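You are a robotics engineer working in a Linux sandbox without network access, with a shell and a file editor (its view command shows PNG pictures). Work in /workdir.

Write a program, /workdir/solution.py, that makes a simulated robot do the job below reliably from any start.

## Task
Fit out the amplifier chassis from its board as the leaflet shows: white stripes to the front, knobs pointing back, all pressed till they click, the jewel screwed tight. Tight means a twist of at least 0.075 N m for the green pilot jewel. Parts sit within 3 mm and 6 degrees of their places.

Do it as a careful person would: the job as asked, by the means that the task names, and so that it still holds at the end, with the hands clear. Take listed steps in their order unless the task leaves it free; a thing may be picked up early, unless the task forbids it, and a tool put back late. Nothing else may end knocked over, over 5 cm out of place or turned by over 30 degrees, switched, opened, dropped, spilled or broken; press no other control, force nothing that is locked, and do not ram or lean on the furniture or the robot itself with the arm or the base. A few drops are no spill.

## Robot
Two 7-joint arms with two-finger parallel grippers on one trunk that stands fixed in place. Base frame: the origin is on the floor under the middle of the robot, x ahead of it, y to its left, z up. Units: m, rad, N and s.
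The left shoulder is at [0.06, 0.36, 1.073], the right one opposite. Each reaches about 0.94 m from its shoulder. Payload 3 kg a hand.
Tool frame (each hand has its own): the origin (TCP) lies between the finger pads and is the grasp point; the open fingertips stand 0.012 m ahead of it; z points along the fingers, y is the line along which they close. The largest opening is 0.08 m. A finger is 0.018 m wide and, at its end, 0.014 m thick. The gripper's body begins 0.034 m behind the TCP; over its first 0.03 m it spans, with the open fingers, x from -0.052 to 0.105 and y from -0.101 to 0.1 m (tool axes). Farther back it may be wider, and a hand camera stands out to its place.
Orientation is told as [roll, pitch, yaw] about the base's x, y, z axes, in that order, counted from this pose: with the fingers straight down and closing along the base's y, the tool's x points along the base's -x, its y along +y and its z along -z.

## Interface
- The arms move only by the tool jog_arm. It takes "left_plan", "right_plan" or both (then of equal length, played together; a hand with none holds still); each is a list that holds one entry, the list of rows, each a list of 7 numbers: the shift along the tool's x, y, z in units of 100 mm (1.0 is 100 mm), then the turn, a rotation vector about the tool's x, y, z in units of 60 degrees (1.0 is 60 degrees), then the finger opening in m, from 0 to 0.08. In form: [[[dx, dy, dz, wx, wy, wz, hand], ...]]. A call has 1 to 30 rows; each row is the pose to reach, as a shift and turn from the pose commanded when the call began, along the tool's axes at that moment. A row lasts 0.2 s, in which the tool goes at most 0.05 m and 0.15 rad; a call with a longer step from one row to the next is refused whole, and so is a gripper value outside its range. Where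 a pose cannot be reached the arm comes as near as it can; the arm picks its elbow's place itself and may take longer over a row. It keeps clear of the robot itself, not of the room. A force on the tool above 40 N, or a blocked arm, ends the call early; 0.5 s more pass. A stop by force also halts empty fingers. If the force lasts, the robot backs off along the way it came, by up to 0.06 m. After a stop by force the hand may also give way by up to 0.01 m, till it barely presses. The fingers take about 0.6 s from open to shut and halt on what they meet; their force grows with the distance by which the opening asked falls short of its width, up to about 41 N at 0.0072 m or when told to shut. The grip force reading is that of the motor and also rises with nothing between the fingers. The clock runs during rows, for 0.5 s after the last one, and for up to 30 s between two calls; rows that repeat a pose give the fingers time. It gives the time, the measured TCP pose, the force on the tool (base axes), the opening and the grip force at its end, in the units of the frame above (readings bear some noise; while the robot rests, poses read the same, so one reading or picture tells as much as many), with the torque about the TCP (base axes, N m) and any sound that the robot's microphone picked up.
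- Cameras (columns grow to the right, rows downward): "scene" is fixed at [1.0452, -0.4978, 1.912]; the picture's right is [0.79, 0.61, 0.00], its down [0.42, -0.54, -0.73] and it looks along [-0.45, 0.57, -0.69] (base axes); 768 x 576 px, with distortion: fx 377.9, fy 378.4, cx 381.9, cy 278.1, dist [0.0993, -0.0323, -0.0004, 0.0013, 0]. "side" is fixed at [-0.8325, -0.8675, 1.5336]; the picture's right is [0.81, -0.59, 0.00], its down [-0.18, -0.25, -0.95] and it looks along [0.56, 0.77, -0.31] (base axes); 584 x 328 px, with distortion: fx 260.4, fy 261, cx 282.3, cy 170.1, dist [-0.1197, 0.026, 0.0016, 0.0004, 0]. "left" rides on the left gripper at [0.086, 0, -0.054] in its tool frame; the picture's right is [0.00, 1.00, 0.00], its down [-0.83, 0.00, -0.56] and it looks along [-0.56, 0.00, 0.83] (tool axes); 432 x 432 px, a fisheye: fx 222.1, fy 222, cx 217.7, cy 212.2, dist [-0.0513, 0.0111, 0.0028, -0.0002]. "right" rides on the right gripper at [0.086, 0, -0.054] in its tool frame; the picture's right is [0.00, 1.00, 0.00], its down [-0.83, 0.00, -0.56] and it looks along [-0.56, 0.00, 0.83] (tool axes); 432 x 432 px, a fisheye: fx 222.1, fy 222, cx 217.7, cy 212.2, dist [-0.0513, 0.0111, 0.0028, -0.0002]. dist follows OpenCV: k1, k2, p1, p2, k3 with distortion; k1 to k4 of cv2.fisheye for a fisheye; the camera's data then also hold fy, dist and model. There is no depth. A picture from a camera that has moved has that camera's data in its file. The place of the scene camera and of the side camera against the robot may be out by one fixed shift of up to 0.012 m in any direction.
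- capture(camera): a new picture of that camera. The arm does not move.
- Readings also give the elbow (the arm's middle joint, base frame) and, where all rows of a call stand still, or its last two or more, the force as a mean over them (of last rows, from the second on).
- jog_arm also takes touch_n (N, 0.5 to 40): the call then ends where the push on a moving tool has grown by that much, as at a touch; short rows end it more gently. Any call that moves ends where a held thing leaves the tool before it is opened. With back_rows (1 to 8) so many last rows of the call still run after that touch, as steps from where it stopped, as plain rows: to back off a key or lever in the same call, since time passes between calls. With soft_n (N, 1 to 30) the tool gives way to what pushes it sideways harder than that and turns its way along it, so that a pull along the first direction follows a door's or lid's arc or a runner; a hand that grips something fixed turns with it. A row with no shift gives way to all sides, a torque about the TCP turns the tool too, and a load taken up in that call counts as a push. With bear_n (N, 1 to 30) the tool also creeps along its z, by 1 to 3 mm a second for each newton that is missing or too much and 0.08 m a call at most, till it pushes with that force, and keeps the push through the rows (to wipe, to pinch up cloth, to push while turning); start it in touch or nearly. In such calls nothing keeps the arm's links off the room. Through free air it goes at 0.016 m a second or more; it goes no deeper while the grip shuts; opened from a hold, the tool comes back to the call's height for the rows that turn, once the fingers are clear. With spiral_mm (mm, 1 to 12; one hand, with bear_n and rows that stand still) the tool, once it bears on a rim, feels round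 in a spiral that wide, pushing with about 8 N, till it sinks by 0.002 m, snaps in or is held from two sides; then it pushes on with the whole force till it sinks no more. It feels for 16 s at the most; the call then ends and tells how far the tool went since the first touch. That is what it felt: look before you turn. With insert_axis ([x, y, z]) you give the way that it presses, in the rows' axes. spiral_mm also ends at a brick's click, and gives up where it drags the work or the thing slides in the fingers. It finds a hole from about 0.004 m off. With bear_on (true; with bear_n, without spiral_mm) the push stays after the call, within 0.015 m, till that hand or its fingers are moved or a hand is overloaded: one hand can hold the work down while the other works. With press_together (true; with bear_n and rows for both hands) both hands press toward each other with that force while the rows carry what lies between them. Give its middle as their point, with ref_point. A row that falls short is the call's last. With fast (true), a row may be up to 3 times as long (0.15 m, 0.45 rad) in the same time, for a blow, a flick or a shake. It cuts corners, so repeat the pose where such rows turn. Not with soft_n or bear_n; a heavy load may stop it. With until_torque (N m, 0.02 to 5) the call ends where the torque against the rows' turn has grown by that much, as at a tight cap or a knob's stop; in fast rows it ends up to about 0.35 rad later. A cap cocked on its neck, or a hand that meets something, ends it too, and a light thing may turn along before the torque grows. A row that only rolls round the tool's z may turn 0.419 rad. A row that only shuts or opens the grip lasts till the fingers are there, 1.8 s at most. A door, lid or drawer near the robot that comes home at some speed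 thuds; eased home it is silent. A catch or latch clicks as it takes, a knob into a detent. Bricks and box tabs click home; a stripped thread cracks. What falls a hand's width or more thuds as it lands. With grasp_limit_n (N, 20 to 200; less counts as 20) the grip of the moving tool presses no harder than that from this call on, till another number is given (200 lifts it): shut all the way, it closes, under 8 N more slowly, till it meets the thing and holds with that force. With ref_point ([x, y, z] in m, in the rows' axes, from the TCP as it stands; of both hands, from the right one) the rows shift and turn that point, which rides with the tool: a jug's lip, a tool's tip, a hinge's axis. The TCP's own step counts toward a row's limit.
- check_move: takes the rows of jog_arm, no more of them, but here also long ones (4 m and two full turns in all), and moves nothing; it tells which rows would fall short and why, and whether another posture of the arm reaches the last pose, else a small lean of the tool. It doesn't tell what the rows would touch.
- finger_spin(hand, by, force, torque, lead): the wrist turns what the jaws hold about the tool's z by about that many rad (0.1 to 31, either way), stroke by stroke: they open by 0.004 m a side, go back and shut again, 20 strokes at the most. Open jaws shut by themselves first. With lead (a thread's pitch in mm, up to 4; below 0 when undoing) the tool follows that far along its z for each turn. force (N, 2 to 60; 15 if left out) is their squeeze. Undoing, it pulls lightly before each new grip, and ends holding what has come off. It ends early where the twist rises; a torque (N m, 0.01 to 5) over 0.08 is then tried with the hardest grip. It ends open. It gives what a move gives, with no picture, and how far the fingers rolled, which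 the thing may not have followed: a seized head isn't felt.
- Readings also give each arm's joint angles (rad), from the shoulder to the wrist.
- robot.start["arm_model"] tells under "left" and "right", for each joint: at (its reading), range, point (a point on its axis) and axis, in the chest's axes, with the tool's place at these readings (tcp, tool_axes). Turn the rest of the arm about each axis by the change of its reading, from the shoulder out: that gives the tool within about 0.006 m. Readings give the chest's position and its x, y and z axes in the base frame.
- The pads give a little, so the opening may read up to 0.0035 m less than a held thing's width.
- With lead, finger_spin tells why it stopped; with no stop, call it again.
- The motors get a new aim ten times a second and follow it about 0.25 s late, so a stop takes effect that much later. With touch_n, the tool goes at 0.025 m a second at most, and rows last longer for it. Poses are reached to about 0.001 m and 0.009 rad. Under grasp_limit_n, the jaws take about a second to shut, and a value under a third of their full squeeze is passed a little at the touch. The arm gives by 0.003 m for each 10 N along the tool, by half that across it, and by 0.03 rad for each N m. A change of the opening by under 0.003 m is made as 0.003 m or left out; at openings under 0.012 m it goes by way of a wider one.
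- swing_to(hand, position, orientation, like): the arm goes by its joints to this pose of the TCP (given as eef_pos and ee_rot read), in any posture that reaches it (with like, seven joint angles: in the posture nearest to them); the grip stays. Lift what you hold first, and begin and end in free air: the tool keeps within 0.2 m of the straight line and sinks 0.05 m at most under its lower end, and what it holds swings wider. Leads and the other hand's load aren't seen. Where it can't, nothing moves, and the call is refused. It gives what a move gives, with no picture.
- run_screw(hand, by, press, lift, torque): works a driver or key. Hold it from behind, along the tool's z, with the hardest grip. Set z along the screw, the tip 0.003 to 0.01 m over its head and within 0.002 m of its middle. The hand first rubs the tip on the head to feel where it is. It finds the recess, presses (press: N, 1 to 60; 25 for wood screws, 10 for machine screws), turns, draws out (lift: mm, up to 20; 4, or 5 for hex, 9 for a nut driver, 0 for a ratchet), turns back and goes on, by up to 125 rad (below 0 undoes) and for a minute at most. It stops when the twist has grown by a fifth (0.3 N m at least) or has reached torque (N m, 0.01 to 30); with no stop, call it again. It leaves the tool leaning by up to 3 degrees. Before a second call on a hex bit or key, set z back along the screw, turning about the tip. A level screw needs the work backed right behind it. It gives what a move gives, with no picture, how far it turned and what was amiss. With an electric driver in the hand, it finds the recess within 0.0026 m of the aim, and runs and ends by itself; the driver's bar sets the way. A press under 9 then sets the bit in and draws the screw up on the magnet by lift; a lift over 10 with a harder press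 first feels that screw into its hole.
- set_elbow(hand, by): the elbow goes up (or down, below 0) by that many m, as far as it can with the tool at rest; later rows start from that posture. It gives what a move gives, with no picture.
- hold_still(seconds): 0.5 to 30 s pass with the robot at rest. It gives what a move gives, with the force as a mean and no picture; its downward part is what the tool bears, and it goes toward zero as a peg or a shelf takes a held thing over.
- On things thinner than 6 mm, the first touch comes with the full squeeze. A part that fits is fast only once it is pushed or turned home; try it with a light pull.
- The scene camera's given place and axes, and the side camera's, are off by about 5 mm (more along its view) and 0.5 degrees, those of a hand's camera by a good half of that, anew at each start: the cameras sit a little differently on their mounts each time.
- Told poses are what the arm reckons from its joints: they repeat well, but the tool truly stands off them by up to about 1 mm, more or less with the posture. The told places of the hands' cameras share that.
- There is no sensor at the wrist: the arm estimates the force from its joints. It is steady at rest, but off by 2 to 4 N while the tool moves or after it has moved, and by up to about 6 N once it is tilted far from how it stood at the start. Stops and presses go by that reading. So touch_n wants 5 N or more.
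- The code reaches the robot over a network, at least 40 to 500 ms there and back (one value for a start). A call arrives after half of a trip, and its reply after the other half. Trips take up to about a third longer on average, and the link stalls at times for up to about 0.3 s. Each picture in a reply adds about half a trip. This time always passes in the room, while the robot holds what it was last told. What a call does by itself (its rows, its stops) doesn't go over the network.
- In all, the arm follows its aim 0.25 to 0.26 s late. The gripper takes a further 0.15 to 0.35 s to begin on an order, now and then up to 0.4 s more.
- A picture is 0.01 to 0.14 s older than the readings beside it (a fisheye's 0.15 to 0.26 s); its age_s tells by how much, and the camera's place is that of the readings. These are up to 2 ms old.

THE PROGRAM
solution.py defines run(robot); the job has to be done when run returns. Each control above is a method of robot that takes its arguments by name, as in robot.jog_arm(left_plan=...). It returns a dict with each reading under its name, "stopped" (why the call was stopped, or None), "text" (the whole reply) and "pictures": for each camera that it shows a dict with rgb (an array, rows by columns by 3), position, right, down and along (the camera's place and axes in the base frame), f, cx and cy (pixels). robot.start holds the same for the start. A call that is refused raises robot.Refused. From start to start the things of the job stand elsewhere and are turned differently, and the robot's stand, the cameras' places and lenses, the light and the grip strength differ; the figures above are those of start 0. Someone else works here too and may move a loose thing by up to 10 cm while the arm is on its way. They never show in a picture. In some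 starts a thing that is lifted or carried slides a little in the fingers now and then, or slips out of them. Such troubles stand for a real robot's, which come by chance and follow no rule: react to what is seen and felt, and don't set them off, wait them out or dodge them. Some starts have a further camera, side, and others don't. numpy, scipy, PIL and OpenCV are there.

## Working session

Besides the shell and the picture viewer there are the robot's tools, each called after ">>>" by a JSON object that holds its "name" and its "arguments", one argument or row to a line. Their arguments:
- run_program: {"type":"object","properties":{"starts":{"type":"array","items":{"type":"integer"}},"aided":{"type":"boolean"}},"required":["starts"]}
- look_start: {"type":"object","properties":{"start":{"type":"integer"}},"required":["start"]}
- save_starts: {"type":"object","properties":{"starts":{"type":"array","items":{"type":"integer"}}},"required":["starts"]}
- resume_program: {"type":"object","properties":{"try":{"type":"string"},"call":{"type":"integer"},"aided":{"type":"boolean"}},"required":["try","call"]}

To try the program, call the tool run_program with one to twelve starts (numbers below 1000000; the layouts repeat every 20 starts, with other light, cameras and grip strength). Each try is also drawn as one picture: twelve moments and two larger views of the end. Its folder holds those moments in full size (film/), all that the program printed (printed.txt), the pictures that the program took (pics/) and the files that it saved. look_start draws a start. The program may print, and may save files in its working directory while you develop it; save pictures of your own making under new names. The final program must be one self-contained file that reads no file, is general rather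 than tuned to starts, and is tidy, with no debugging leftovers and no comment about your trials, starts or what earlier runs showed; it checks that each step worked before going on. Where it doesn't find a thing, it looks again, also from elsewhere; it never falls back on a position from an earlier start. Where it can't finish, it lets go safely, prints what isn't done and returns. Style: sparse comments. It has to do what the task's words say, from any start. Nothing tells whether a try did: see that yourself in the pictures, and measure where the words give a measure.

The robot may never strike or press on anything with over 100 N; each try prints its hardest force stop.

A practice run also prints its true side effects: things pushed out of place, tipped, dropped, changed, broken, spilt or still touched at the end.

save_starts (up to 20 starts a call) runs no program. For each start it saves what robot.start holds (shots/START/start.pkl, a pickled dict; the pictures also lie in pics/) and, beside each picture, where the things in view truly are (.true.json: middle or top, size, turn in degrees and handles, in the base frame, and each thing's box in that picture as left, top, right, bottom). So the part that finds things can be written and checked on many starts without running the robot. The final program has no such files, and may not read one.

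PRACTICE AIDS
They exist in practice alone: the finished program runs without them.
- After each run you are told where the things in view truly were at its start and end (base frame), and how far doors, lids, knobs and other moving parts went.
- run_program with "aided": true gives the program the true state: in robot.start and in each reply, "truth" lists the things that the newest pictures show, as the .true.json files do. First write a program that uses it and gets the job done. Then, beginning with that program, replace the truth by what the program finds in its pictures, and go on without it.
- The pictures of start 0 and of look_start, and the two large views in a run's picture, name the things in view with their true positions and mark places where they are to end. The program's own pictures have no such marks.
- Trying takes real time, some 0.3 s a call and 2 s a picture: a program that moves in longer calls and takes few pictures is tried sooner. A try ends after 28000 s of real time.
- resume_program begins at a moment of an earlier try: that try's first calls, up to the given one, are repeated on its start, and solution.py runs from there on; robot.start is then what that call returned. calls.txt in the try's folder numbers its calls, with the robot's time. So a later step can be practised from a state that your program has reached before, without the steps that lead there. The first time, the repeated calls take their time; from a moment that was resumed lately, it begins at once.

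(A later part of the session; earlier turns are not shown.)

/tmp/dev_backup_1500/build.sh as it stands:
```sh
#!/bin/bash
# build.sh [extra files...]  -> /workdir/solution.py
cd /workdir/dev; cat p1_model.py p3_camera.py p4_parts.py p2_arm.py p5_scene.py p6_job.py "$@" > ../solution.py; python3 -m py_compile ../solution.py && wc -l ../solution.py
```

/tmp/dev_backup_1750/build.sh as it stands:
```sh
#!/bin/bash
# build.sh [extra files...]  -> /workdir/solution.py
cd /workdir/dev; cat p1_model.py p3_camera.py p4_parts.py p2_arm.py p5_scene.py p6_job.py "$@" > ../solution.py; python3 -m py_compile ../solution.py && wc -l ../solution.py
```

```bash
cd /workdir/dev; sed -n 300,365p p6_job.py; cat drops.py; cat spy.py; cat lg
```

```text
        home = arm.load.pose_for(self.scene.chassis.world(seat), yaw, lean)
        arm.move(shifted(home, max(headroom, arm.pose[2] - home[2], self.scene.relief().rise(home, PALM)) * UP), step=0.01)
        arm.settle()
        return home

    def release(self, arm, kind):
        arm.load = None
        arm.jaws(kind.opening)
        arm.shift((kind.height - kind.grip + 0.03) * UP)
        arm.settle()

    def set_down(self, arm, seat, yaw, mark=(0.0, 0.0), lean=0.0):
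        part = arm.load.part
        seat = self.scene.chassis.local(seat)
        home = self.bring(arm, seat, yaw, part.kind.pins + 0.01, lean)
        arm.lower(shifted(home, -0.012 * UP))
        if not part.kind.squat and arm.measured()[2] > home[2] + 0.004:
            arm.feel_round(8, 4)
            if arm.measured()[2] > home[2] + 0.006:
                raise Setback(f'the {part.kind.name} did not come to stand')
        part.put(self.scene.chassis.world(seat) + (arm.measured() - home)[:3] * [1, 1, 0])
        part.readings, part.known = [mark], not lean
        self.release(arm, part.kind)

    def put_back(self, arm):
        source, arm.source = arm.source, None
        self.set_down(arm, *source)

    def press_in(self, arm, seat, yaw):
        kind = arm.load.part.kind
        self.bring(arm, seat, yaw, kind.travel + 0.006 + (0.045 if kind is SHIELD else 0))

        def gap():
            return (arm.load.at(arm.measured())[0] - self.scene.chassis.world(seat))[2]

        def check_entry():
            if not arm.clicked:
                self.inspect(arm)
                if gap() > kind.travel - 0.0025 + 0.0015 * (kind is not SHIELD) or arm.load.at(arm.pose)[1][2] < 0.99:
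                    raise Setback(f'the {kind.name} did not enter its place')

        arm.clicked = False
        arm.lower(shifted(arm.pose, -(gap() + 0.003) * UP))
        first = gap()
        if kind.travel - 0.003 < first < kind.travel + 0.004:
            arm.shift(-0.02 * UP, step=0.0015, rest=0, touch_n=14)
        if not arm.clicked and gap() > kind.travel - 0.0035 and (gap() > first - 0.0015 or gap() > kind.travel - 0.001):
            arm.feel_round(30 if first < kind.travel + 0.004 else 8, 4)
            check_entry()
        for force in (30, 40):
            if not arm.clicked:
                arm.shift(-0.04 * UP, step=0.0015, rest=0, touch_n=force)
                check_entry()
        self.release(arm, kind)
        if not arm.clicked:
            self.press_on_top(arm, kind, self.scene.chassis.world(seat), yaw)

    def press_on_top(self, arm, kind, seat, yaw):
        arm.jaws(0.0)
        tilt = arm.pose[4]
        top = backed(pose_at(seat + kind.height * UP, yaw, tilt), 0.012)
        arm.move(shifted(top, (kind.travel + 0.008) * UP))
        arm.move(shifted(top, -0.035 * UP), step=0.002, rest=0, touch_n=40)
        home = arm.measured()[2] < top[2] + 0.002 + 0.009 * abs(tilt)
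        arm.shift(0.03 * UP)
        if not (arm.clicked or home):


CHANCE, MOST = 0.3, 4
def run(robot):
    job = Job(Spy(robot))
    def body():
        rng = np.random.default_rng(S.seed); left = [MOST]
        def chance(kind):
            if left[0] and S.tag == 'pick' and rng.random() < CHANCE:
                left[0] -= 1; return rng.uniform(0.04, 0.30)
        S.chance = chance
        job.persist(job.survey)
        for kind, place, height in STEPS:
            try: job.persist(job.advance, kind, np.array([*place, height])); print('fitted', kind.name)
            except Trouble as t:
                print('FAILED', t); job.stops = 0; job.let_go()
        job.persist(job.stand_clear)
    guarded(job, body)


# ======== dev wrapper
import pickle, time, traceback, functools
np.set_printoptions(precision=1, suppress=True, linewidth=200)
NAMES = {JEWEL: 'green pilot jewel', KNOB: 'oxblood pointer knob', POWER: 'tall power valve', RECTIFIER: 'brown-based rectifier valve',
         CAN: 'blue filter can', PREAMP: 'small preamp valve', SHIELD: 'valve shield'}
LOG = open('log.txt', 'w'); _print = print
class S: loud = 0; t = 0; n = 0; truth = []; job = None; depth = 0; tag = ''; lifts = 0; keep = True; seed = 0; drop = None; chance = staticmethod(lambda kind: None)
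def out(*a, loud=False):
    line = f'{S.t:6.1f} ' + '  ' * S.depth + ' '.join(map(str, a)); _print(line, file=LOG, flush=True)
    if loud and S.loud < 5: S.loud += 1; _print(' '.join(line.split())[:120])
def print(*a): out('>>', *a, loud=str(a[0]).startswith('FAILED') or 'not done' in str(a[0]))
def P(p): return f"{np.array(p[:3])*1000}{np.degrees(p[3:]).round().astype(int) if len(p) > 3 else ''}"
def true_of(kind, near):
    ts = [t for t in S.truth if t['name'] == NAMES[kind]]
    return min(ts, key=lambda t: np.linalg.norm(np.array(t['centre']) - near), default=None)
def versus(kind, seat, axis, turn=None):
    mid = seat + axis * (kind.height - kind.pins) / 2; t = true_of(kind, mid)
    if not t: return '(no truth)'
    return f"err {(mid - t['centre']) * 1000} truth yaw {t.get('yaw', 0) + 90:.0f} tilt {t.get('tilt')}" + ('' if turn is None else f' est {np.degrees(turn[0]):.1f} w {turn[1]:.2f}')
def inject(robot, k):
    side, left, opening = S.drop; rows = k.get(side + '_plan', [None])[0]
    if rows is None or rows[0][6] > 0 or 'touch_n' in k or 'bear_n' in k:
        if rows is not None and S.tag != 'take': S.drop = None
        return robot.jog_arm(**k)
    rows = np.array(rows); path = np.cumsum(np.linalg.norm(np.diff(rows[:, :3], axis=0, prepend=0), axis=1)) / 10
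    if path[-1] < left: S.drop = side, left - path[-1], opening; return robot.jog_arm(**k)
    i = int(np.argmax(path >= left)); rows = rows[np.minimum(np.arange(min(i + 2, 30)), min(i + 1, len(rows) - 1))]; rows[i:, 6] = opening; S.drop = None
    r = robot.jog_arm(**{side + '_plan': [rows.tolist()]}); out('DROP at', P(r[side + '_eef_pos']), r.get('heard'))
    r = robot.jog_arm(**{side + '_plan': [[[0.0] * 7]]}); r['stopped'] = 'the held thing left the tool'; return r
class Spy:
    def __init__(s, robot): s.r = robot; s.start = robot.start; s.Refused = robot.Refused; s.last = robot.start
    def __getattr__(s, name):
        def call(**k):
            r = inject(s.r, k) if name == 'jog_arm' and S.drop else getattr(s.r, name)(**k)
            if name == 'capture':
                S.n += 1; S.truth = r.get('truth', [])
                if S.keep: pickle.dump({**s.last, **r, 'tag': S.tag}, open(f'v{S.n:03d}.pkl', 'wb'))
                return r
            S.t = r.get('time', S.t); s.last = r
            extra = [l[:75] for l in r['text'].split('\n') if not l.startswith(('time', 'left_', 'right_', 'chest', 'left joints', 'right joints', 'stops so far'))]
            opts = {a: b for a, b in k.items() if not a.endswith('plan') and a not in ('insert_axis', 'hand', 'lead')}
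            side = k.get('hand') or ('left' if 'left_plan' in k else 'right')
            if extra or 'bear_n' in opts:
                bad = any(w in r['text'] for w in ('limit', 'blocked', 'out of reach', 'short', 'thud', 'crack'))
                out('.', side[0], opts, P(r[side + '_eef_pos']), r[side + '_wrist_force'], r[side + '_width'], *extra, '!!' * bad)
            return r
        return call
def wrapped(cls, name, before=None, after=None):
    f = getattr(cls, name)
    @functools.wraps(f)
    def g(*a, **k):
        if before: out(name, before(*a, **k))
        S.depth += 1; old, S.tag = S.tag, name; t0 = time.process_time()
        try: r = f(*a, **k)
        finally: S.depth -= 1; S.tag = old
        if after:
            text = after(r, *a, **k)
            if text: out(f'{name} #{S.n} ({time.process_time() - t0:.0f}s)', text)
        return r
    setattr(cls, name, g)
def chassis_err(scene):
    t = [t for t in S.truth if t['name'] == 'amplifier chassis']
    return f"chassis {P(scene.chassis.origin)} {np.degrees(scene.chassis.yaw):.2f}" + (f" truth {np.array(t[0]['centre']) * 1000 + [1.5, 0, -11]} {t[0]['yaw'] + 90}" if t else '')
def dump(scene, name):
    pickle.dump((scene.chassis.origin, scene.chassis.yaw, scene.leaflet and (scene.leaflet.origin, scene.leaflet.yaw), scene.cups, scene.marks[7:],
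                 [(p.kind.name, p.seat, p.axis, p.known, p.fitted, p.readings) for p in scene.parts], [(a.camera.mount, a.camera.grey) for a in S.job.arms]), open(name, 'wb'))
_put = Part.put
def put(self, seat, axis=UP, views=()):
    _put(self, seat, axis, views)
    if S.tag in ('search', 'lift'): out('found', self.kind.name, P(seat), axis.round(2).tolist() if axis[2] < 1 else '', versus(self.kind, seat, axis))
Part.put = put
wrapped(Job, 'find_chassis', after=lambda r, j: chassis_err(j.scene) + f' leaflet {j.scene.leaflet and P(j.scene.leaflet.origin)}')
wrapped(Job, 'calibrate', after=lambda r, j, *a: chassis_err(j.scene))
wrapped(Job, 'place_leaflet', after=lambda r, j, v: f'{j.scene.leaflet and P([*j.scene.leaflet.origin, j.scene.leaflet.yaw])}')
wrapped(Job, 'look_round', after=lambda r, j, *a, **k: ' '.join(P(v.eye) for v in r))
wrapped(Scene, 'search', before=lambda s, *a, **k: dump(s, f's{S.n:03d}.pk') or [p.kind.name for p in s.parts if not p.known], after=lambda r, s, *a, **k: f'missing {[p.kind.name for p in s.parts if not p.known]} doubtful {[(round(x, 2), P(s.chassis.at(c))) for x, c in r]}')
wrapped(Scene, 'check', after=lambda r, s, v: s.strayed() and f'strayed {[(p.kind.name, versus(p.kind, p.seat, p.axis)) for p in s.strayed()]}')
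wrapped(Job, 'plan', after=lambda l, j, p, s: f'{p.kind.name} {P(p.seat)} ' + (f"{l.arm.side} take/put/tilt/turn {np.degrees([l.take, l.put, l.tilt, l.turn]).round()} rest {None if l.rest is None else P(l.rest)}" if l else 'NONE') + f' mark {np.degrees(p.mark()[0]):.0f} {p.mark()[1]:.2f}')
wrapped(Job, 'take', before=lambda j, a, p, pose, lead: f'{p.kind.name} #{S.n} {P(pose)} ' + versus(p.kind, p.seat, p.axis, p.mark() if p.kind.keyed else None))
wrapped(Job, 'inspect', after=lambda r, j, a, *x, **k: f'tilt {np.degrees(a.load.tilt):.1f} grip {-a.load.seat @ a.load.axis * 1000:.1f} ' + versus(a.load.part.kind, *a.load.at(a.measured())))
wrapped(Job, 'bring', after=lambda r, j, *a: f'home {P(r)} ' + chassis_err(j.scene))
wrapped(Job, 'confirm', after=lambda r, j, a, p: p.kind.name + ' ' + versus(p.kind, p.seat, UP, p.mark() if p.kind.keyed else None) + ('' if a.clicked or p.kind is JEWEL else ' !! NO CLICK'))
for n in ('lift', 'drag', 'make_room'): wrapped(Job, n, before=lambda j, p, **k: dump(j.scene, f'u{S.n:03d}.pk') or f'!! {p.kind.name} {P(p.seat)} {p.axis.round(2).tolist()} {k}', after=lambda r, *a, **k: not r and 'no')
wrapped(Job, 'way_out', after=lambda r, *a: 'none' if r is None else P(r))
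for n in ('press_on_top', 'put_back'): wrapped(Job, n, before=lambda *a: '!!')
def held(j):
    a = next(a for a in j.arms if a.load); a.look(); return f'{a.side} tilt {np.degrees(a.load.tilt):.0f} grip {-a.load.seat @ a.load.axis * 1000:.1f} off {a.load.offset * 1000:.1f} ' + versus(a.load.part.kind, *a.load.at(a.measured()))
wrapped(Job, 'hand_over', before=lambda j, g: held(j), after=lambda r, j, g: held(j))
wrapped(Job, 'pick')
for n in ('set_down', 'stow'): wrapped(Job, n, before=lambda *a, **k: '')
_take = Job.take
def take(job, arm, part, pose, lead):
    _take(job, arm, part, pose, lead); S.lifts += 1; length = S.chance(part.kind)
    S.drop = length and (arm.side, length, 2 * part.kind.radius + 0.006)
Job.take = take
def loose_truth(job):
    return [(t['name'].split()[-2][:5] + t['name'].split()[-1][:3], [round(1000 * c) for c in t['centre']], t['tilt'], round(t['yaw'])) for t in S.truth if t['name'] in NAMES.values() and t['tilt'] > 4]
wrapped(Job, 'seek', after=lambda r, j, k: loose_truth(j) and f'FALLEN {loose_truth(j)}')
def restored(job, blob):
    o, y, leaf, cups, marks, parts, cams = pickle.loads(blob); s = job.scene = Scene(Frame(o, y)); s.leaflet = leaf and Frame(*leaf); s.cups = cups; s.marks = socket_marks() + marks
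    s.parts = [Part({k.name: k for k in NAMES}[n], *rest[:4], 0, rest[4]) for n, *rest in parts]
    for a, c in zip(job.arms, cams): a.camera = Camera(*c)
def guarded(job, body):
    S.job = job; S.seed = sum(int(p['rgb'].sum()) for p in job.arms[0].reply.get('pictures', {}).values())
    try: body()
    except Exception as e: out(repr(e) if isinstance(e, Trouble) else traceback.format_exc()[-700:]); _print(traceback.format_exc()[-200:])
    if job.scene: dump(job.scene, 'end.pk')
def run(robot):
    job = Job(Spy(robot)); guarded(job, job.run)
#!/bin/bash
# lg RUN [from] [to]
sed 's/stopped in row [0-9]* ([a-z]* hand): the force on the tool changed.*/T/; s/stopped in row [0-9]* ([a-z]* hand)//; s/  */ /g; s/^ //' /workdir/runs/$1/log.txt | grep -v -E 'look_round|place_leaflet' | awk -v a=${2:-0} -v b=${3:-99999} '$1+0>=a && $1+0<=b || $1+0==0' | cut -c1-${W:-190}
```

```bash
cd /workdir/dev; cat p1_model.py p2_arm.py
```

```text
"""Fits out the valve amplifier chassis from its kit board, in the leaflet's order."""
import copy
from contextlib import suppress
from dataclasses import dataclass, field, replace
from functools import cache, cached_property, partial
from itertools import product

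import cv2
import numpy as np
from scipy.optimize import least_squares
from scipy.spatial import KDTree
from scipy.spatial.transform import Rotation

rad = np.radians
UP = np.array([0.0, 0.0, 1.0])


class Trouble(Exception):
    """A step cannot be finished."""


class Setback(Trouble):
    """A try failed, and another may work."""


# ---------------------------------------------------------------- the kit

@dataclass(frozen=True)
class Kind:
    """A kind of part. Heights count from its seat, the face that it stands on."""
    name: str
    radius: float
    height: float
    grip: float        # height of the TCP
    pins: float        # how far it reaches below its seat
    cup: float         # height of its cup on the board
    travel: float      # from the rim of its place to fully home
    keyed: bool

    @property
    def opening(self):
        return 2 * self.radius + 0.013

    @property
    def squat(self):
        return self.height < 2 * self.radius


JEWEL = Kind('jewel', 0.0105, 0.017, 0.015, 0.0, 0.0, 0.004, False)
KNOB = Kind('knob', 0.011, 0.018, 0.0165, 0.0, 0.0, 0.012, True)
POWER = Kind('power valve', 0.016, 0.088, 0.070, 0.013, 0.014, 0.0125, True)
RECTIFIER = Kind('rectifier', 0.016, 0.068, 0.050, 0.013, 0.014, 0.0125, True)
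CAN = Kind('filter can', 0.017, 0.063, 0.050, 0.013, 0.014, 0.0125, True)
PREAMP = Kind('preamp valve', 0.0105, 0.045, 0.032, 0.008, 0.010, 0.007, False)
SHIELD = Kind('shield', 0.014, 0.062, 0.052, 0.0, 0.0, 0.010, False)

# Chassis frame: origin mid deck, x to the back, y to the left. Rectangles are (middle, half size).
DECK = (0.09, 0.18)
CORNER_BLOCKS = ((0.0855, 0.1755), (0.0135, 0.0135))
BOARD = ((-0.01, 0.0), (0.115, 0.36))
BOARD_LEVEL, BENCH_LEVEL = -0.048, -0.063
STRIP = -0.049
PILOT = (-0.068, 0.11)
SHAFTS = [(-0.068, -0.05), (-0.068, -0.11)]
OCTALS = [(0.0505, 0.04), (0.0505, -0.03), (-0.018, 0.075), (-0.018, 0.145)]
NOVALS = [(-0.018, -0.025), (-0.018, -0.08), (-0.018, -0.135)]
OCTAL_TOP, NOVAL_TOP = 0.014, 0.012
TRANSFORMERS = [((0.052, 0.132), (0.027, 0.046), 0.070), ((0.054, -0.125), (0.024, 0.040), 0.056)]
LETTERING = ([((-0.069, y), (0.008, 0.013)) for y in (-0.002, 0.022, 0.046, 0.07, 0.142)]
             + [((-0.084, y), (0.005, 0.016)) for _, y in SHAFTS] + [((-0.042, y), (0.005, 0.019)) for _, y in NOVALS])
LEAFLET = (0.15, 0.42, 0.263)
PEG = 0.009
THREAD_PITCH, THREAD_TURNS = 0.001, 3

# The leaflet's steps: kind, place on the deck, height of the seat over the deck.
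STEPS = ([(JEWEL, PILOT, 0.006)] + [(KNOB, p, 0.002) for p in SHAFTS]
         + [(POWER, p, OCTAL_TOP) for p in OCTALS[:2]]
         + [(RECTIFIER, OCTALS[2], OCTAL_TOP), (CAN, OCTALS[3], OCTAL_TOP)]
         + [(PREAMP, p, NOVAL_TOP + 0.001) for p in NOVALS] + [(SHIELD, p, 0.002) for p in NOVALS])


@dataclass(eq=False)
class Part:
    kind: Kind
    seat: np.ndarray = None
    axis: np.ndarray = None
    known: bool = False
    fitted: bool = False
    drags: int = 0
    readings: list = field(default_factory=list)       # of its mark: (turn, weight)
    views: list = field(default_factory=list)          # that showed it as it lies now

    def put(self, seat, axis=UP, views=()):
        self.seat, self.axis, self.known, self.readings, self.views = seat, axis, True, [], list(views)

    @property
    def upright(self):
        return self.axis[2] > 0.99

    @property
    def lies(self):
        return abs(self.axis[2]) < 0.99

    @property
    def middle(self):
        return self.seat + self.axis * self.kind.height / 2

    def mark(self):
        """(turn, weight); at turn 0 a stripe is to the robot and a pointer away from it."""
        if not any(weight for _, weight in self.readings):
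            return 0.0, 0.0
        turns, weights = np.array(self.readings).T
        agreeing = (np.abs(wrap(turns - turns[:, None])) < rad(10)) * weights
        weights = agreeing[agreeing.sum(1).argmax()]
        return np.angle(weights @ np.exp(1j * turns)), weights.sum()


# ---------------------------------------------------------------- geometry

@dataclass
class Frame:
    origin: np.ndarray
    yaw: float

    def at(self, xy, z=0.0):
        return self.world(np.array([xy[0], xy[1], z]))

    def world(self, points):
        return self.origin + points @ yawed(self.yaw).T

    def local(self, points):
        return (points - self.origin) @ yawed(self.yaw)


def yawed(angle):
    c, s = np.cos(angle), np.sin(angle)
    return np.array([[c, -s, 0], [s, c, 0], [0, 0, 1.0]])


def wrap(angle):
    return (angle + np.pi) % (2 * np.pi) - np.pi


def unit(v):
    return v / (np.linalg.norm(v, axis=-1, keepdims=True) + 1e-12)


def apart(a, b):
    return np.linalg.norm((a - b)[..., :2], axis=-1)


def within(points, centre, radius):
    return apart(points[..., :2], np.array(centre[:2])) < radius


def inside(points, centre, half):
    return (np.abs(points[..., :2] - centre) < half).all(-1)


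def lattice(*axes):
    return np.stack(np.meshgrid(*axes, indexing='ij'), -1)


def plan_grid(half_x, half_y, pitch):
    return lattice(*(np.arange(-round(h / pitch), round(h / pitch) + 1) * pitch for h in (half_x, half_y)), [0.0])[:, :, 0]


def box_shell(x, y, z, pitch=0.008):
    grid = lattice(*(np.linspace(a, b, int(np.ceil(abs(b - a) / pitch)) + 1) for a, b in (x, y, z)))
    inner = np.zeros(grid.shape[:3], bool)
    inner[1:-1, 1:-1, 1:-1] = True
    return grid[~inner]


def ring(axis, angles):
    """Directions round the axis; on an upright one, 0 is to the back."""
    across = unit(np.cross(axis, [1.0, 1e-6, 0]))
    return np.outer(np.cos(angles), np.cross(across, axis)) + np.outer(np.sin(angles), across)


def outline(kind, seat, axis, extra=0.0):
    heights = np.linspace(-kind.pins - extra, kind.height + extra, 9)
    return (seat + heights[:, None, None] * axis + (kind.radius + extra) * ring(axis, rad(np.arange(0, 360, 30)))).reshape(-1, 3)


# ---------------------------------------------------------------- the hand
# A pose is [x, y, z, yaw, tilt, roll]. Tilt leans the fingers toward the yaw; roll lifts one end of the hand.

FINGERS_DOWN = np.diag([-1.0, 1.0, -1.0])
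PALM = np.vstack([
    box_shell((-0.021, 0.021), (-0.102, 0.102), (-0.034, -0.05)),
    box_shell((-0.026, 0.026), (-0.102, 0.102), (-0.065, -0.13), 0.018),
    box_shell((-0.052, -0.028), (-0.017, 0.017), (-0.046, -0.087), 0.012),
    box_shell((0.074, 0.112), (-0.013, 0.013), (-0.048, -0.09), 0.013),
    box_shell((0.03, 0.074), (-0.005, 0.005), (-0.07, -0.09), 0.015),
    box_shell((-0.045, 0.045), (-0.045, 0.045), (-0.11, -0.14), 0.03),
    box_shell((-0.055, 0.055), (-0.05, 0.05), (-0.16, -0.28), 0.03)])
FINGER = [box_shell((-0.009, 0.009), (0, 0.015), (0.012, 0.012), 0.004),
          box_shell((-0.009, 0.009), (0, 0.015), (0.006, -0.006), 0.006),
          box_shell((-0.0095, 0.0095), (0.003, 0.02), (-0.012, -0.012), 0.006),
          box_shell((-0.0105, 0.0105), (0.005, 0.027), (-0.018, -0.034), 0.008)]


def pose_at(position, yaw=0.0, tilt=0.0, roll=0.0):
    return np.array([*position, yaw, tilt, roll])


def shifted(pose, by):
    return pose + np.r_[by, 0, 0, 0]


def tool_axes(poses):
    angles = poses.reshape(-1, 6)[:, [4, 5, 3]] * [-1, 1, 1]
    return (Rotation.from_euler('yxz', angles).as_matrix() @ FINGERS_DOWN).reshape(*poses.shape[:-1], 3, 3)


def backed(poses, by):
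    """The poses drawn back along the fingers."""
    return np.concatenate([poses[..., :3] - by * tool_axes(poses)[..., 2], poses[..., 3:]], -1)


def placed(poses, shape):
    return poses[..., None, :3] + shape @ np.swapaxes(tool_axes(poses), -1, -2)


def fingers(opening, boxes=FINGER):
    return [(box + [0, opening / 2, 0]) * [1, side, 1] for box in boxes for side in (1, -1)]


def hand(opening):
    return np.vstack([PALM, *fingers(opening)])


def in_the_way(opening):
    """The pieces of the hand that its own camera sees."""
    finger = [box_shell((-0.010, 0.010), (-0.001, 0.016), (0.013, -0.008), 1),
              box_shell((-0.0115, 0.0115), (0.003, 0.029), (-0.008, -0.036), 1)]
    return fingers(opening, finger) + [box_shell(x, (y, y + 0.026), z, 0.02) for y in np.arange(-0.104, 0.1, 0.026)
                                       for x, z in (((-0.021, 0.023), (-0.033, -0.05)), ((0.02, 0.03), (-0.036, -0.13)))]


@dataclass
class Load:
    """A part in a hand, with its seat and axis in the tool's frame."""
    part: Part
    seat: np.ndarray
    axis: np.ndarray

    @classmethod
    def held_at(cls, pose, part, seat, axis):
        return cls(part, (seat - pose[:3]) @ tool_axes(pose), axis @ tool_axes(pose))

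    @property
    def offset(self):
        return np.linalg.norm(np.cross(self.seat, self.axis))

    @property
    def tilt(self):
        """The hand's tilt that has the part upright."""
        return np.arctan2(-self.axis[0], -self.axis[2])

    def at(self, pose):
        return pose[:3] + tool_axes(pose) @ self.seat, tool_axes(pose) @ self.axis

    def pose_for(self, seat, yaw, lean=0.0):
        """The hand's pose that has the part stand on that seat, or on its edge there if it is to lean."""
        kind, pose = self.part.kind, pose_at(seat, yaw, self.tilt - lean)
        middle = kind.height / 2 * abs(np.cos(lean)) + kind.radius * abs(np.sin(lean))
        return shifted(pose, middle * UP - tool_axes(pose) @ (self.seat + kind.height / 2 * self.axis))


# ---------------------------------------------------------------- the arms

class Arm:
    def __init__(self, robot, side):
        self.robot, self.side = robot, side
        self.sign = 1 if side == 'left' else -1
        self.shoulder = np.array([0.06, 0.36 * self.sign, 1.073])
        self.camera = Camera()
        self.reply = robot.start
        self.opening = min(self.width, 0.08)
        self.clicked = False
        self.load = self.source = None
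        self.pose = self.measured()

    @property
    def width(self):
        return self.reply[f'{self.side}_width']

    def holds(self, kind):
        return self.opening == 0 and 1.3 * kind.radius < self.width < 2.6 * kind.radius

    def measured(self):
        back, roll, yaw = Rotation.from_euler('xyz', self.reply[f'{self.side}_ee_rot']).as_euler('yxz')
        return pose_at(self.reply[f'{self.side}_eef_pos'], self.wound(yaw), -back, roll)

    def wound(self, yaw):
        """The same yaw within the wrist's range."""
        middle = rad(-45) * self.sign
        return middle + wrap(yaw - middle)

    def reach(self, poses):
        """Metres left before the arm is stretched out; below 0 also where the wrist runs out of turn."""
        x, y, z = np.moveaxis(tool_axes(poses), -1, 0)
        arm = poses[..., :3] - 0.207 * z - self.shoulder
        along = (arm * z).sum(-1)
        across = arm - along[..., None] * z
        rough = poses[..., 3] - np.arctan2(arm[..., 1], arm[..., 0])
        twist = self.sign * (rough + wrap(np.arctan2(-(across * y).sum(-1), -(across * x).sum(-1)) - rough))
        free = (twist > rad(-195)) & (twist < rad(105)) & (along < 0.2)
        return np.where(free, 0.7194 - np.hypot(np.linalg.norm(across, axis=-1) - 0.088, along), -1)

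    def reaches(self, poses):
        return np.minimum(self.reach(poses), self.reach(shifted(poses, 0.07 * UP))) > 0.008

    def shape(self):
        held = [outline(self.load.part.kind, self.load.seat, self.load.axis)] if self.load else []
        return np.vstack([hand(max(self.opening, self.width)), *held])

    def ask(self, control, **arguments):
        try:
            return getattr(self.robot, control)(**arguments)
        except self.robot.Refused as refusal:
            raise Setback(f'{control} was refused: {refusal}') from None

    def command(self, control, **arguments):
        self.reply = self.ask(control, **arguments)
        self.clicked |= 'snap' in str(self.reply.get('heard'))
        if self.load and not self.holds(self.load.part.kind):
            self.pose = self.measured()
            part, self.load, (seat, _) = self.load.part, None, self.load.at(self.pose)
            part.seat = seat
            raise Setback(f'the {part.kind.name} slipped out of the fingers')

    def play(self, poses, **options):
        """Runs through the poses, one a row; False if that ended early."""
        for first in range(0, len(poses), 30):
            batch, axes = np.array(poses[first:first + 30]), tool_axes(self.pose)
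            turns = Rotation.from_matrix(axes.T @ tool_axes(batch)).as_rotvec() / rad(60)
            rows = np.c_[(batch[:, :3] - self.pose[:3]) @ axes * 10, turns, np.full(len(batch), self.opening)]
            self.command('jog_arm', **{f'{self.side}_plan': [rows.tolist()]}, **options)
            stop = self.reply['stopped']
            if stop and "on the row's line" in stop:
                way = unit(batch[-1, :3] - self.pose[:3])
                self.pose = shifted(self.pose, way * ((self.measured() - self.pose)[:3] @ way))
                return False
            if stop or 'bear_n' in options or 'out of reach' in self.reply['text']:
                self.pose = self.measured()
                return False
            self.pose = batch[-1]
        return True

    def move(self, *stations, step=0.035, rest=1, **options):
        """Straight lines through the stations; one that is repeated makes a pause."""
        poses = [self.pose]
        for station in stations:
            way = station - poses[-1]
            count = int(np.ceil(max(np.linalg.norm(way[:3]) / step, np.linalg.norm(way[3:]) / 0.125, 1)))
            poses += list(np.linspace(poses[-1], station, count + 1)[1:])
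        return self.play(poses[1:] + poses[-1:] * rest, **options)

    def shift(self, by, step=0.015, **options):
        return self.move(shifted(self.pose, by), step=step, **options)

    def settle(self):
        """In free air: takes out what is left between the pose asked for and the one measured."""
        goal = self.pose
        for _ in range(2):
            miss = self.measured() - goal
            if np.linalg.norm(miss[:3]) < 0.0008 and np.linalg.norm(miss[3:]) < 0.008:
                break
            self.pose = self.measured()
            self.move(goal)

    def jaws(self, opening):
        self.opening = opening
        self.play([self.pose])

    def lower(self, goal):
        """Down till something is met; a stop far short of the goal may be a mere graze."""
        for force in (6, 9):
            if self.move(goal, step=0.004, rest=0, touch_n=force) or self.pose[2] < goal[2] + 0.02:
                break

    def feel_round(self, force, width_mm):
        """Feels for a hole in a spiral; True if it found one."""
        self.play([self.pose] * 3, bear_n=force, spiral_mm=width_mm, insert_axis=(-UP @ tool_axes(self.pose)).tolist())
        return self.clicked or 'sank' in self.reply['text']

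    def spin(self, angle, force, torque):
        """Turns what stands between the fingers on its thread; True if the twist rose to that torque."""
        self.command('finger_spin', hand=self.side, by=angle, force=force, torque=torque, lead=THREAD_PITCH * 1000)
        self.pose = self.measured()
        return 'rose' in self.reply['text']

    def look(self):
        picture = self.ask('capture', camera=self.side)['pictures'][self.side]
        return View(picture, self.camera).without(placed(self.measured(), box) for box in in_the_way(self.width))
```

```bash
cd /workdir/dev; ./build.sh spy.py drops.py
```

```text
1819 ../solution.py
```

>>> {"name": "run_program", "arguments": {
  "starts": [33,34,35,36,37,38],
  "aided": true
}}

```text
start 33: the program ran to its end; ended at 1332 s after 596 calls; force stops 0; side effects: va pw1 broken; picture: runs/035_start33/film.png
truly, at the start (base frame, m): blue filter can middle [0.75, 0.365, 0.934], turned -65.0 degrees; brown-based rectifier valve middle [0.75, 0.29, 0.937], turned -120.0 degrees; tall power valve middle [0.825, 0.29, 0.947], turned -75.0 degrees; tall power valve middle [0.825, 0.365, 0.947], turned -110.0 degrees; small preamp valve middle [0.825, -0.172, 0.924], turned -90.0 degrees; small preamp valve middle [0.825, -0.227, 0.924], turned -90.0 degrees; small preamp valve middle [0.825, -0.282, 0.924], turned -90.0 degrees; valve shield middle [0.75, -0.172, 0.926], turned -90.0 degrees; valve shield middle [0.75, -0.227, 0.926], turned -90.0 degrees; valve shield middle [0.75, -0.282, 0.926], turned -90.0 degrees; oxblood pointer knob middle [0.68, 0.29, 0.904], turned -50.0 degrees; oxblood pointer knob middle [0.68, 0.365, 0.904], turned -115.0 degrees; green pilot jewel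 middle [0.68, -0.225, 0.903], turned -90.0 degrees; amplifier chassis middle [0.763, 0.05, 0.954], turned -90.0 degrees; amplifier kit board middle [0.755, 0.05, 0.894], turned -90.0 degrees; flux cleaner spray trigger middle [0.955, -0.39, 1.06], turned to -0.0 degrees (shut 0.0, open 20.0)
truly, at the end (base frame, m): blue filter can middle [0.747, 0.195, 0.982], turned -91.0 degrees; brown-based rectifier valve middle [0.747, 0.125, 0.985], turned -90.0 degrees; tall power valve middle [0.816, 0.09, 0.995], turned -88.0 degrees; tall power valve middle [-6.641, -9.382, -60.007], turned -153.0 degrees; small preamp valve middle [0.747, -0.085, 0.975], turned -55.0 degrees; valve shield middle [0.747, 0.025, 0.976], turned -104.0 degrees; valve shield middle [0.747, -0.03, 0.976], turned -85.0 degrees; valve shield middle [0.747, -0.085, 0.976], turned -60.0 degrees; oxblood pointer knob middle [0.697, 0.0, 0.954], turned -91.0 degrees; oxblood pointer knob middle [0.697, -0.06, 0.954], turned -90.0 degrees; green pilot jewel middle [0.697, 0.16, 0.955], turned -166.0 degrees; amplifier chassis middle [0.763, 0.05, 0.954], turned -90.0 degrees; amplifier kit board middle [0.755, 0.05, 0.894], turned -90.0 degrees; flux cleaner spray trigger middle [0.955, -0.39, 1.06], turned to -0.0 degrees (shut 0.0, open 20.0); amplifier leaflet middle [0.741, 0.647, 1.013], turned -90.0 degrees; pedal enclosure middle [0.925, -0.24, 0.895], turned 180.0 degrees
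truly, parts that move: flux cleaner spray trigger turns from 0 (shut) to 20 (open) degrees: -0 at the start, -0 to -0 on the way, -0 at the end; tester bay spring contact slides from 0 (shut) to 5 (open) mm: -0 at the start, -0 to -0 on the way, -0 at the end; cell tester test button slides from 0 (shut) to 4 (open) mm: -0 at the start, -0 to -0 on the way, -0 at the end
692.0 >> FAILED no power valve was found

start 34: the program ran to its end; ended at 757 s after 378 calls; force stops 0; side effects: none; picture: runs/035_start34/film.png
truly, at the start (base frame, m): blue filter can middle [0.75, 0.365, 0.934], turned -65.0 degrees; brown-based rectifier valve middle [0.75, 0.29, 0.937], turned -120.0 degrees; tall power valve middle [0.825, 0.29, 0.947], turned -75.0 degrees; tall power valve middle [0.825, 0.365, 0.947], turned -110.0 degrees; small preamp valve middle [0.825, -0.172, 0.924], turned -90.0 degrees; small preamp valve middle [0.825, -0.227, 0.924], turned -90.0 degrees; small preamp valve middle [0.825, -0.282, 0.924], turned -90.0 degrees; valve shield middle [0.75, -0.172, 0.926], turned -90.0 degrees; valve shield middle [0.75, -0.227, 0.926], turned -90.0 degrees; valve shield middle [0.75, -0.282, 0.926], turned -90.0 degrees; oxblood pointer knob middle [0.68, 0.29, 0.904], turned -50.0 degrees; oxblood pointer knob middle [0.68, 0.365, 0.904], turned -115.0 degrees; green pilot jewel middle [0.68, -0.225, 0.903], turned -90.0 degrees; amplifier chassis middle [0.763, 0.05, 0.954], turned -90.0 degrees; amplifier kit board middle [0.755, 0.05, 0.894], turned -90.0 degrees
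truly, at the end (base frame, m): blue filter can middle [0.747, 0.195, 0.982], turned -92.0 degrees; brown-based rectifier valve middle [0.747, 0.125, 0.985], turned -91.0 degrees; tall power valve middle [0.816, 0.09, 0.995], turned -88.0 degrees; tall power valve middle [0.816, 0.02, 0.995], turned -93.0 degrees; small preamp valve middle [0.747, 0.025, 0.975], turned -101.0 degrees; small preamp valve middle [0.747, -0.03, 0.975], turned -89.0 degrees; small preamp valve middle [0.747, -0.085, 0.975], turned -55.0 degrees; valve shield middle [0.747, 0.025, 0.976], turned -103.0 degrees; valve shield middle [0.747, -0.03, 0.976], turned -14.0 degrees; valve shield middle [0.747, -0.085, 0.976], turned -60.0 degrees; oxblood pointer knob middle [0.697, 0.0, 0.954], turned -91.0 degrees; oxblood pointer knob middle [0.697, -0.06, 0.954], turned -90.0 degrees; green pilot jewel middle [0.697, 0.16, 0.955], turned -169.0 degrees; amplifier chassis middle [0.763, 0.05, 0.954], turned -90.0 degrees; amplifier kit board middle [0.755, 0.05, 0.894], turned -90.0 degrees; flux cleaner spray trigger middle [0.955, -0.39, 1.06], turned to -0.0 degrees (shut 0.0, open 20.0)
truly, parts that move: flux cleaner spray trigger turns from 0 (shut) to 20 (open) degrees: -0 at the start, -0 to -0 on the way, -0 at the end; cell tester test button slides from 0 (shut) to 4 (open) mm: -0 at the start, -0 to -0 on the way, -0 at the end; tester bay spring contact slides from 0 (shut) to 5 (open) mm: -0 at the start, -0 to -0 on the way, -0 at the end; power supply output button slides from 0 (shut) to 4 (open) mm: -0 at the start, -0 to -0 on the way, -0 at the end; power supply voltage selector turns from 0 (shut) to 270 (open) degrees: 0 at the start, 0 to 0 on the way, 0 at the end

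start 35: the program ran to its end; ended at 1015 s after 502 calls; force stops 0; side effects: none; picture: runs/035_start35/film.png
truly, at the start (base frame, m): blue filter can middle [0.75, 0.365, 0.934], turned -65.0 degrees; brown-based rectifier valve middle [0.75, 0.29, 0.937], turned -120.0 degrees; tall power valve middle [0.825, 0.29, 0.947], turned -75.0 degrees; tall power valve middle [0.825, 0.365, 0.947], turned -110.0 degrees; small preamp valve middle [0.825, -0.172, 0.924], turned -90.0 degrees; small preamp valve middle [0.825, -0.227, 0.924], turned -90.0 degrees; small preamp valve middle [0.825, -0.282, 0.924], turned -90.0 degrees; valve shield middle [0.75, -0.172, 0.926], turned -90.0 degrees; valve shield middle [0.75, -0.227, 0.926], turned -90.0 degrees; valve shield middle [0.75, -0.282, 0.926], turned -90.0 degrees; oxblood pointer knob middle [0.68, 0.29, 0.904], turned -50.0 degrees; oxblood pointer knob middle [0.68, 0.365, 0.904], turned -115.0 degrees; green pilot jewel middle [0.68, -0.225, 0.903], turned -90.0 degrees; amplifier chassis middle [0.763, 0.05, 0.954], turned -90.0 degrees
truly, at the end (base frame, m): blue filter can middle [0.747, 0.195, 0.982], turned -91.0 degrees; brown-based rectifier valve middle [0.746, 0.125, 0.985], turned -90.0 degrees; tall power valve middle [0.815, 0.09, 0.995], turned -87.0 degrees; tall power valve middle [0.815, 0.02, 0.995], turned -90.0 degrees; small preamp valve middle [0.747, 0.025, 0.975], turned -101.0 degrees; small preamp valve middle [0.747, -0.03, 0.975], turned -89.0 degrees; small preamp valve middle [0.748, -0.085, 0.976], turned -52.0 degrees; valve shield middle [0.747, 0.025, 0.976], turned -82.0 degrees; valve shield middle [0.747, -0.03, 0.976], turned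 -15.0 degrees; valve shield middle [0.747, -0.085, 0.976], turned -61.0 degrees; oxblood pointer knob middle [0.697, 0.0, 0.954], turned -88.0 degrees; oxblood pointer knob middle [0.697, -0.06, 0.954], turned -91.0 degrees; green pilot jewel middle [0.697, 0.16, 0.955], turned 128.0 degrees; amplifier chassis middle [0.763, 0.05, 0.954], turned -90.0 degrees; amplifier kit board middle [0.755, 0.05, 0.894], turned -90.0 degrees; amplifier leaflet middle [0.745, 0.64, 1.013], turned -90.0 degrees
truly, parts that move: flux cleaner spray trigger turns from 0 (shut) to 20 (open) degrees: -0 at the start, -0 to -0 on the way, -0 at the end; cell tester test button slides from 0 (shut) to 4 (open) mm: -0 at the start, -0 to -0 on the way, -0 at the end; tester bay spring contact slides from 0 (shut) to 5 (open) mm: -0 at the start, -0 to -0 on the way, -0 at the end

start 36: the program ran to its end; ended at 1033 s after 508 calls; force stops 0; side effects: none; picture: runs/035_start36/film.png
truly, at the start (base frame, m): blue filter can middle [0.75, 0.365, 0.934], turned -65.0 degrees; brown-based rectifier valve middle [0.75, 0.29, 0.937], turned -120.0 degrees; tall power valve middle [0.825, 0.29, 0.947], turned -75.0 degrees; tall power valve middle [0.825, 0.365, 0.947], turned -110.0 degrees; small preamp valve middle [0.825, -0.172, 0.924], turned -90.0 degrees; small preamp valve middle [0.825, -0.227, 0.924], turned -90.0 degrees; small preamp valve middle [0.825, -0.282, 0.924], turned -90.0 degrees; valve shield middle [0.75, -0.172, 0.926], turned -90.0 degrees; valve shield middle [0.75, -0.227, 0.926], turned -90.0 degrees; valve shield middle [0.75, -0.282, 0.926], turned -90.0 degrees; oxblood pointer knob middle [0.68, 0.29, 0.904],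 turned -50.0 degrees; oxblood pointer knob middle [0.68, 0.365, 0.904], turned -115.0 degrees; green pilot jewel middle [0.68, -0.225, 0.903], turned -90.0 degrees; flux cleaner spray trigger middle [0.955, -0.389, 1.06], turned to -0.0 degrees (shut 0.0, open 20.0); pedal enclosure middle [0.925, -0.24, 0.895], turned -180.0 degrees; amplifier chassis middle [0.763, 0.05, 0.954], turned -90.0 degrees
truly, at the end (base frame, m): blue filter can middle [0.747, 0.195, 0.982], turned -92.0 degrees; brown-based rectifier valve middle [0.747, 0.125, 0.985], turned -91.0 degrees; tall power valve middle [0.89, 0.327, 0.906], turned -35.0 degrees; tall power valve middle [0.816, 0.09, 0.995], turned -90.0 degrees; small preamp valve middle [0.748, -0.03, 0.975], turned -90.0 degrees; small preamp valve middle [0.748, -0.085, 0.975], turned -55.0 degrees; valve shield middle [0.748, -0.085, 0.976], turned 14.0 degrees; valve shield middle [0.748, 0.025, 0.976], turned -10.0 degrees; valve shield middle [0.748, -0.03, 0.976], turned -55.0 degrees; oxblood pointer knob middle [0.698, 0.0, 0.954], turned -90.0 degrees; oxblood pointer knob middle [0.698, -0.06, 0.954], turned -91.0 degrees; green pilot jewel middle [0.697, 0.16, 0.955], turned 151.0 degrees; amplifier chassis middle [0.763, 0.05, 0.954], turned -90.0 degrees; amplifier kit board middle [0.755, 0.05, 0.894], turned -90.0 degrees; flux cleaner spray trigger middle [0.955, -0.389, 1.06], turned to -0.0 degrees (shut 0.0, open 20.0); amplifier leaflet middle [0.745, 0.64, 1.013], turned -90.0 degrees
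truly, parts that move: flux cleaner spray trigger turns from 0 (shut) to 20 (open) degrees: -0 at the start, -0 to -0 on the way, -0 at the end; cell tester test button slides from 0 (shut) to 4 (open) mm: -0 at the start, -0 to -0 on the way, -0 at the end; tester bay spring contact slides from 0 (shut) to 5 (open) mm: -0 at the start, -0 to -0 on the way, -0 at the end
627.0 >> FAILED there is no way to move the power valve

start 37: the program ran to its end; ended at 811 s after 417 calls; force stops 0; side effects: none; picture: runs/035_start37/film.png
truly, at the start (base frame, m): blue filter can middle [0.75, 0.365, 0.934], turned -65.0 degrees; brown-based rectifier valve middle [0.75, 0.29, 0.937], turned -120.0 degrees; tall power valve middle [0.825, 0.29, 0.947], turned -75.0 degrees; tall power valve middle [0.825, 0.365, 0.947], turned -110.0 degrees; small preamp valve middle [0.825, -0.172, 0.924], turned -90.0 degrees; small preamp valve middle [0.825, -0.227, 0.924], turned -90.0 degrees; small preamp valve middle [0.825, -0.282, 0.924], turned -90.0 degrees; valve shield middle [0.75, -0.172, 0.926], turned -90.0 degrees; valve shield middle [0.75, -0.227, 0.926], turned -90.0 degrees; valve shield middle [0.75, -0.282, 0.926], turned -90.0 degrees; oxblood pointer knob middle [0.68, 0.29, 0.904], turned -50.0 degrees; oxblood pointer knob middle [0.68, 0.365, 0.904], turned -115.0 degrees; green pilot jewel middle [0.68, -0.225, 0.903], turned -90.0 degrees; amplifier chassis middle [0.763, 0.05, 0.954], turned -90.0 degrees; flux cleaner spray trigger middle [0.955, -0.39, 1.06], turned to -0.0 degrees (shut 0.0, open 20.0); amplifier kit board middle [0.755, 0.05, 0.894], turned -90.0 degrees
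truly, at the end (base frame, m): blue filter can middle [0.747, 0.195, 0.982], turned -91.0 degrees; brown-based rectifier valve middle [0.747, 0.125, 0.985], turned -90.0 degrees; tall power valve middle [0.815, 0.09, 0.995], turned -91.0 degrees; tall power valve middle [0.815, 0.02, 0.995], turned -89.0 degrees; small preamp valve middle [0.747, -0.085, 0.975], turned -55.0 degrees; valve shield middle [0.747, 0.025, 0.976], turned -110.0 degrees; valve shield middle [0.747, -0.03, 0.976], turned -14.0 degrees; valve shield middle [0.747, -0.085, 0.976], turned -60.0 degrees; oxblood pointer knob middle [0.697, 0.0, 0.954], turned -89.0 degrees; oxblood pointer knob middle [0.697, -0.06, 0.954], turned -90.0 degrees; green pilot jewel middle [0.697, 0.16, 0.955], turned 152.0 degrees; amplifier chassis middle [0.763, 0.05, 0.954], turned -90.0 degrees; amplifier kit board middle [0.755, 0.05, 0.894], turned -90.0 degrees; amplifier leaflet middle [0.745, 0.64, 1.013], turned -90.0 degrees; pedal enclosure middle [0.925, -0.24, 0.895], turned 180.0 degrees
truly, parts that move: flux cleaner spray trigger turns from 0 (shut) to 20 (open) degrees: -0 at the start, -0 to -0 on the way, -0 at the end; cell tester test button slides from 0 (shut) to 4 (open) mm: -0 at the start, -0 to -0 on the way, -0 at the end; tester bay spring contact slides from 0 (shut) to 5 (open) mm: -0 at the start, -0 to -0 on the way, -0 at the end

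start 38: the program ran to its end; ended at 1129 s after 546 calls; force stops 0; side effects: none; picture: runs/035_start38/film.png
truly, at the start (base frame, m): blue filter can middle [0.75, 0.365, 0.934], turned -65.0 degrees; brown-based rectifier valve middle [0.75, 0.29, 0.937], turned -120.0 degrees; tall power valve middle [0.825, 0.29, 0.947], turned -75.0 degrees; tall power valve middle [0.825, 0.365, 0.947], turned -110.0 degrees; small preamp valve middle [0.825, -0.172, 0.924], turned -90.0 degrees; small preamp valve middle [0.825, -0.227, 0.924], turned -90.0 degrees; small preamp valve middle [0.825, -0.282, 0.924], turned -90.0 degrees; valve shield middle [0.75, -0.172, 0.926], turned -90.0 degrees; valve shield middle [0.75, -0.227, 0.926], turned -90.0 degrees; valve shield middle [0.75, -0.282, 0.926], turned -90.0 degrees; oxblood pointer knob middle [0.68, 0.29, 0.904], turned -50.0 degrees; oxblood pointer knob middle [0.68, 0.365, 0.904], turned -115.0 degrees; green pilot jewel middle [0.68, -0.225, 0.903], turned -90.0 degrees
truly, at the end (base frame, m): blue filter can middle [0.747, 0.195, 0.982], turned -90.0 degrees; brown-based rectifier valve middle [0.773, 0.073, 0.958], turned 154.0 degrees; tall power valve middle [0.816, 0.09, 0.995], turned -89.0 degrees; tall power valve middle [0.816, 0.02, 0.995], turned -92.0 degrees; small preamp valve middle [0.747, 0.025, 0.975], turned -101.0 degrees; small preamp valve middle [0.747, -0.03, 0.975], turned -88.0 degrees; small preamp valve middle [0.883, -0.264, 0.89], turned 0.0 degrees; valve shield middle [0.747, 0.025, 0.976], turned -110.0 degrees; valve shield middle [0.747, -0.03, 0.976], turned -11.0 degrees; valve shield middle [0.747, -0.085, 0.976], turned -50.0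 degrees; oxblood pointer knob middle [0.697, 0.0, 0.954], turned -91.0 degrees; oxblood pointer knob middle [0.697, -0.06, 0.954], turned -91.0 degrees; green pilot jewel middle [0.697, 0.16, 0.955], turned -147.0 degrees; amplifier chassis middle [0.763, 0.05, 0.954], turned -90.0 degrees; amplifier kit board middle [0.755, 0.05, 0.894], turned -90.0 degrees; amplifier leaflet middle [0.745, 0.64, 1.013], turned -90.0 degrees
truly, parts that move: flux cleaner spray trigger turns from 0 (shut) to 20 (open) degrees: -0 at the start, -0 to -0 on the way, -0 at the end; cell tester test button slides from 0 (shut) to 4 (open) mm: -0 at the start, -0 to -0 on the way, -0 at the end; tester bay spring contact slides from 0 (shut) to 5 (open) mm: -0 at the start, -0 to -0 on the way, -0 at the end
717.4 >> FAILED there is no way to move the rectifier
1019.9 >> FAILED there is no way to move the preamp valve
```

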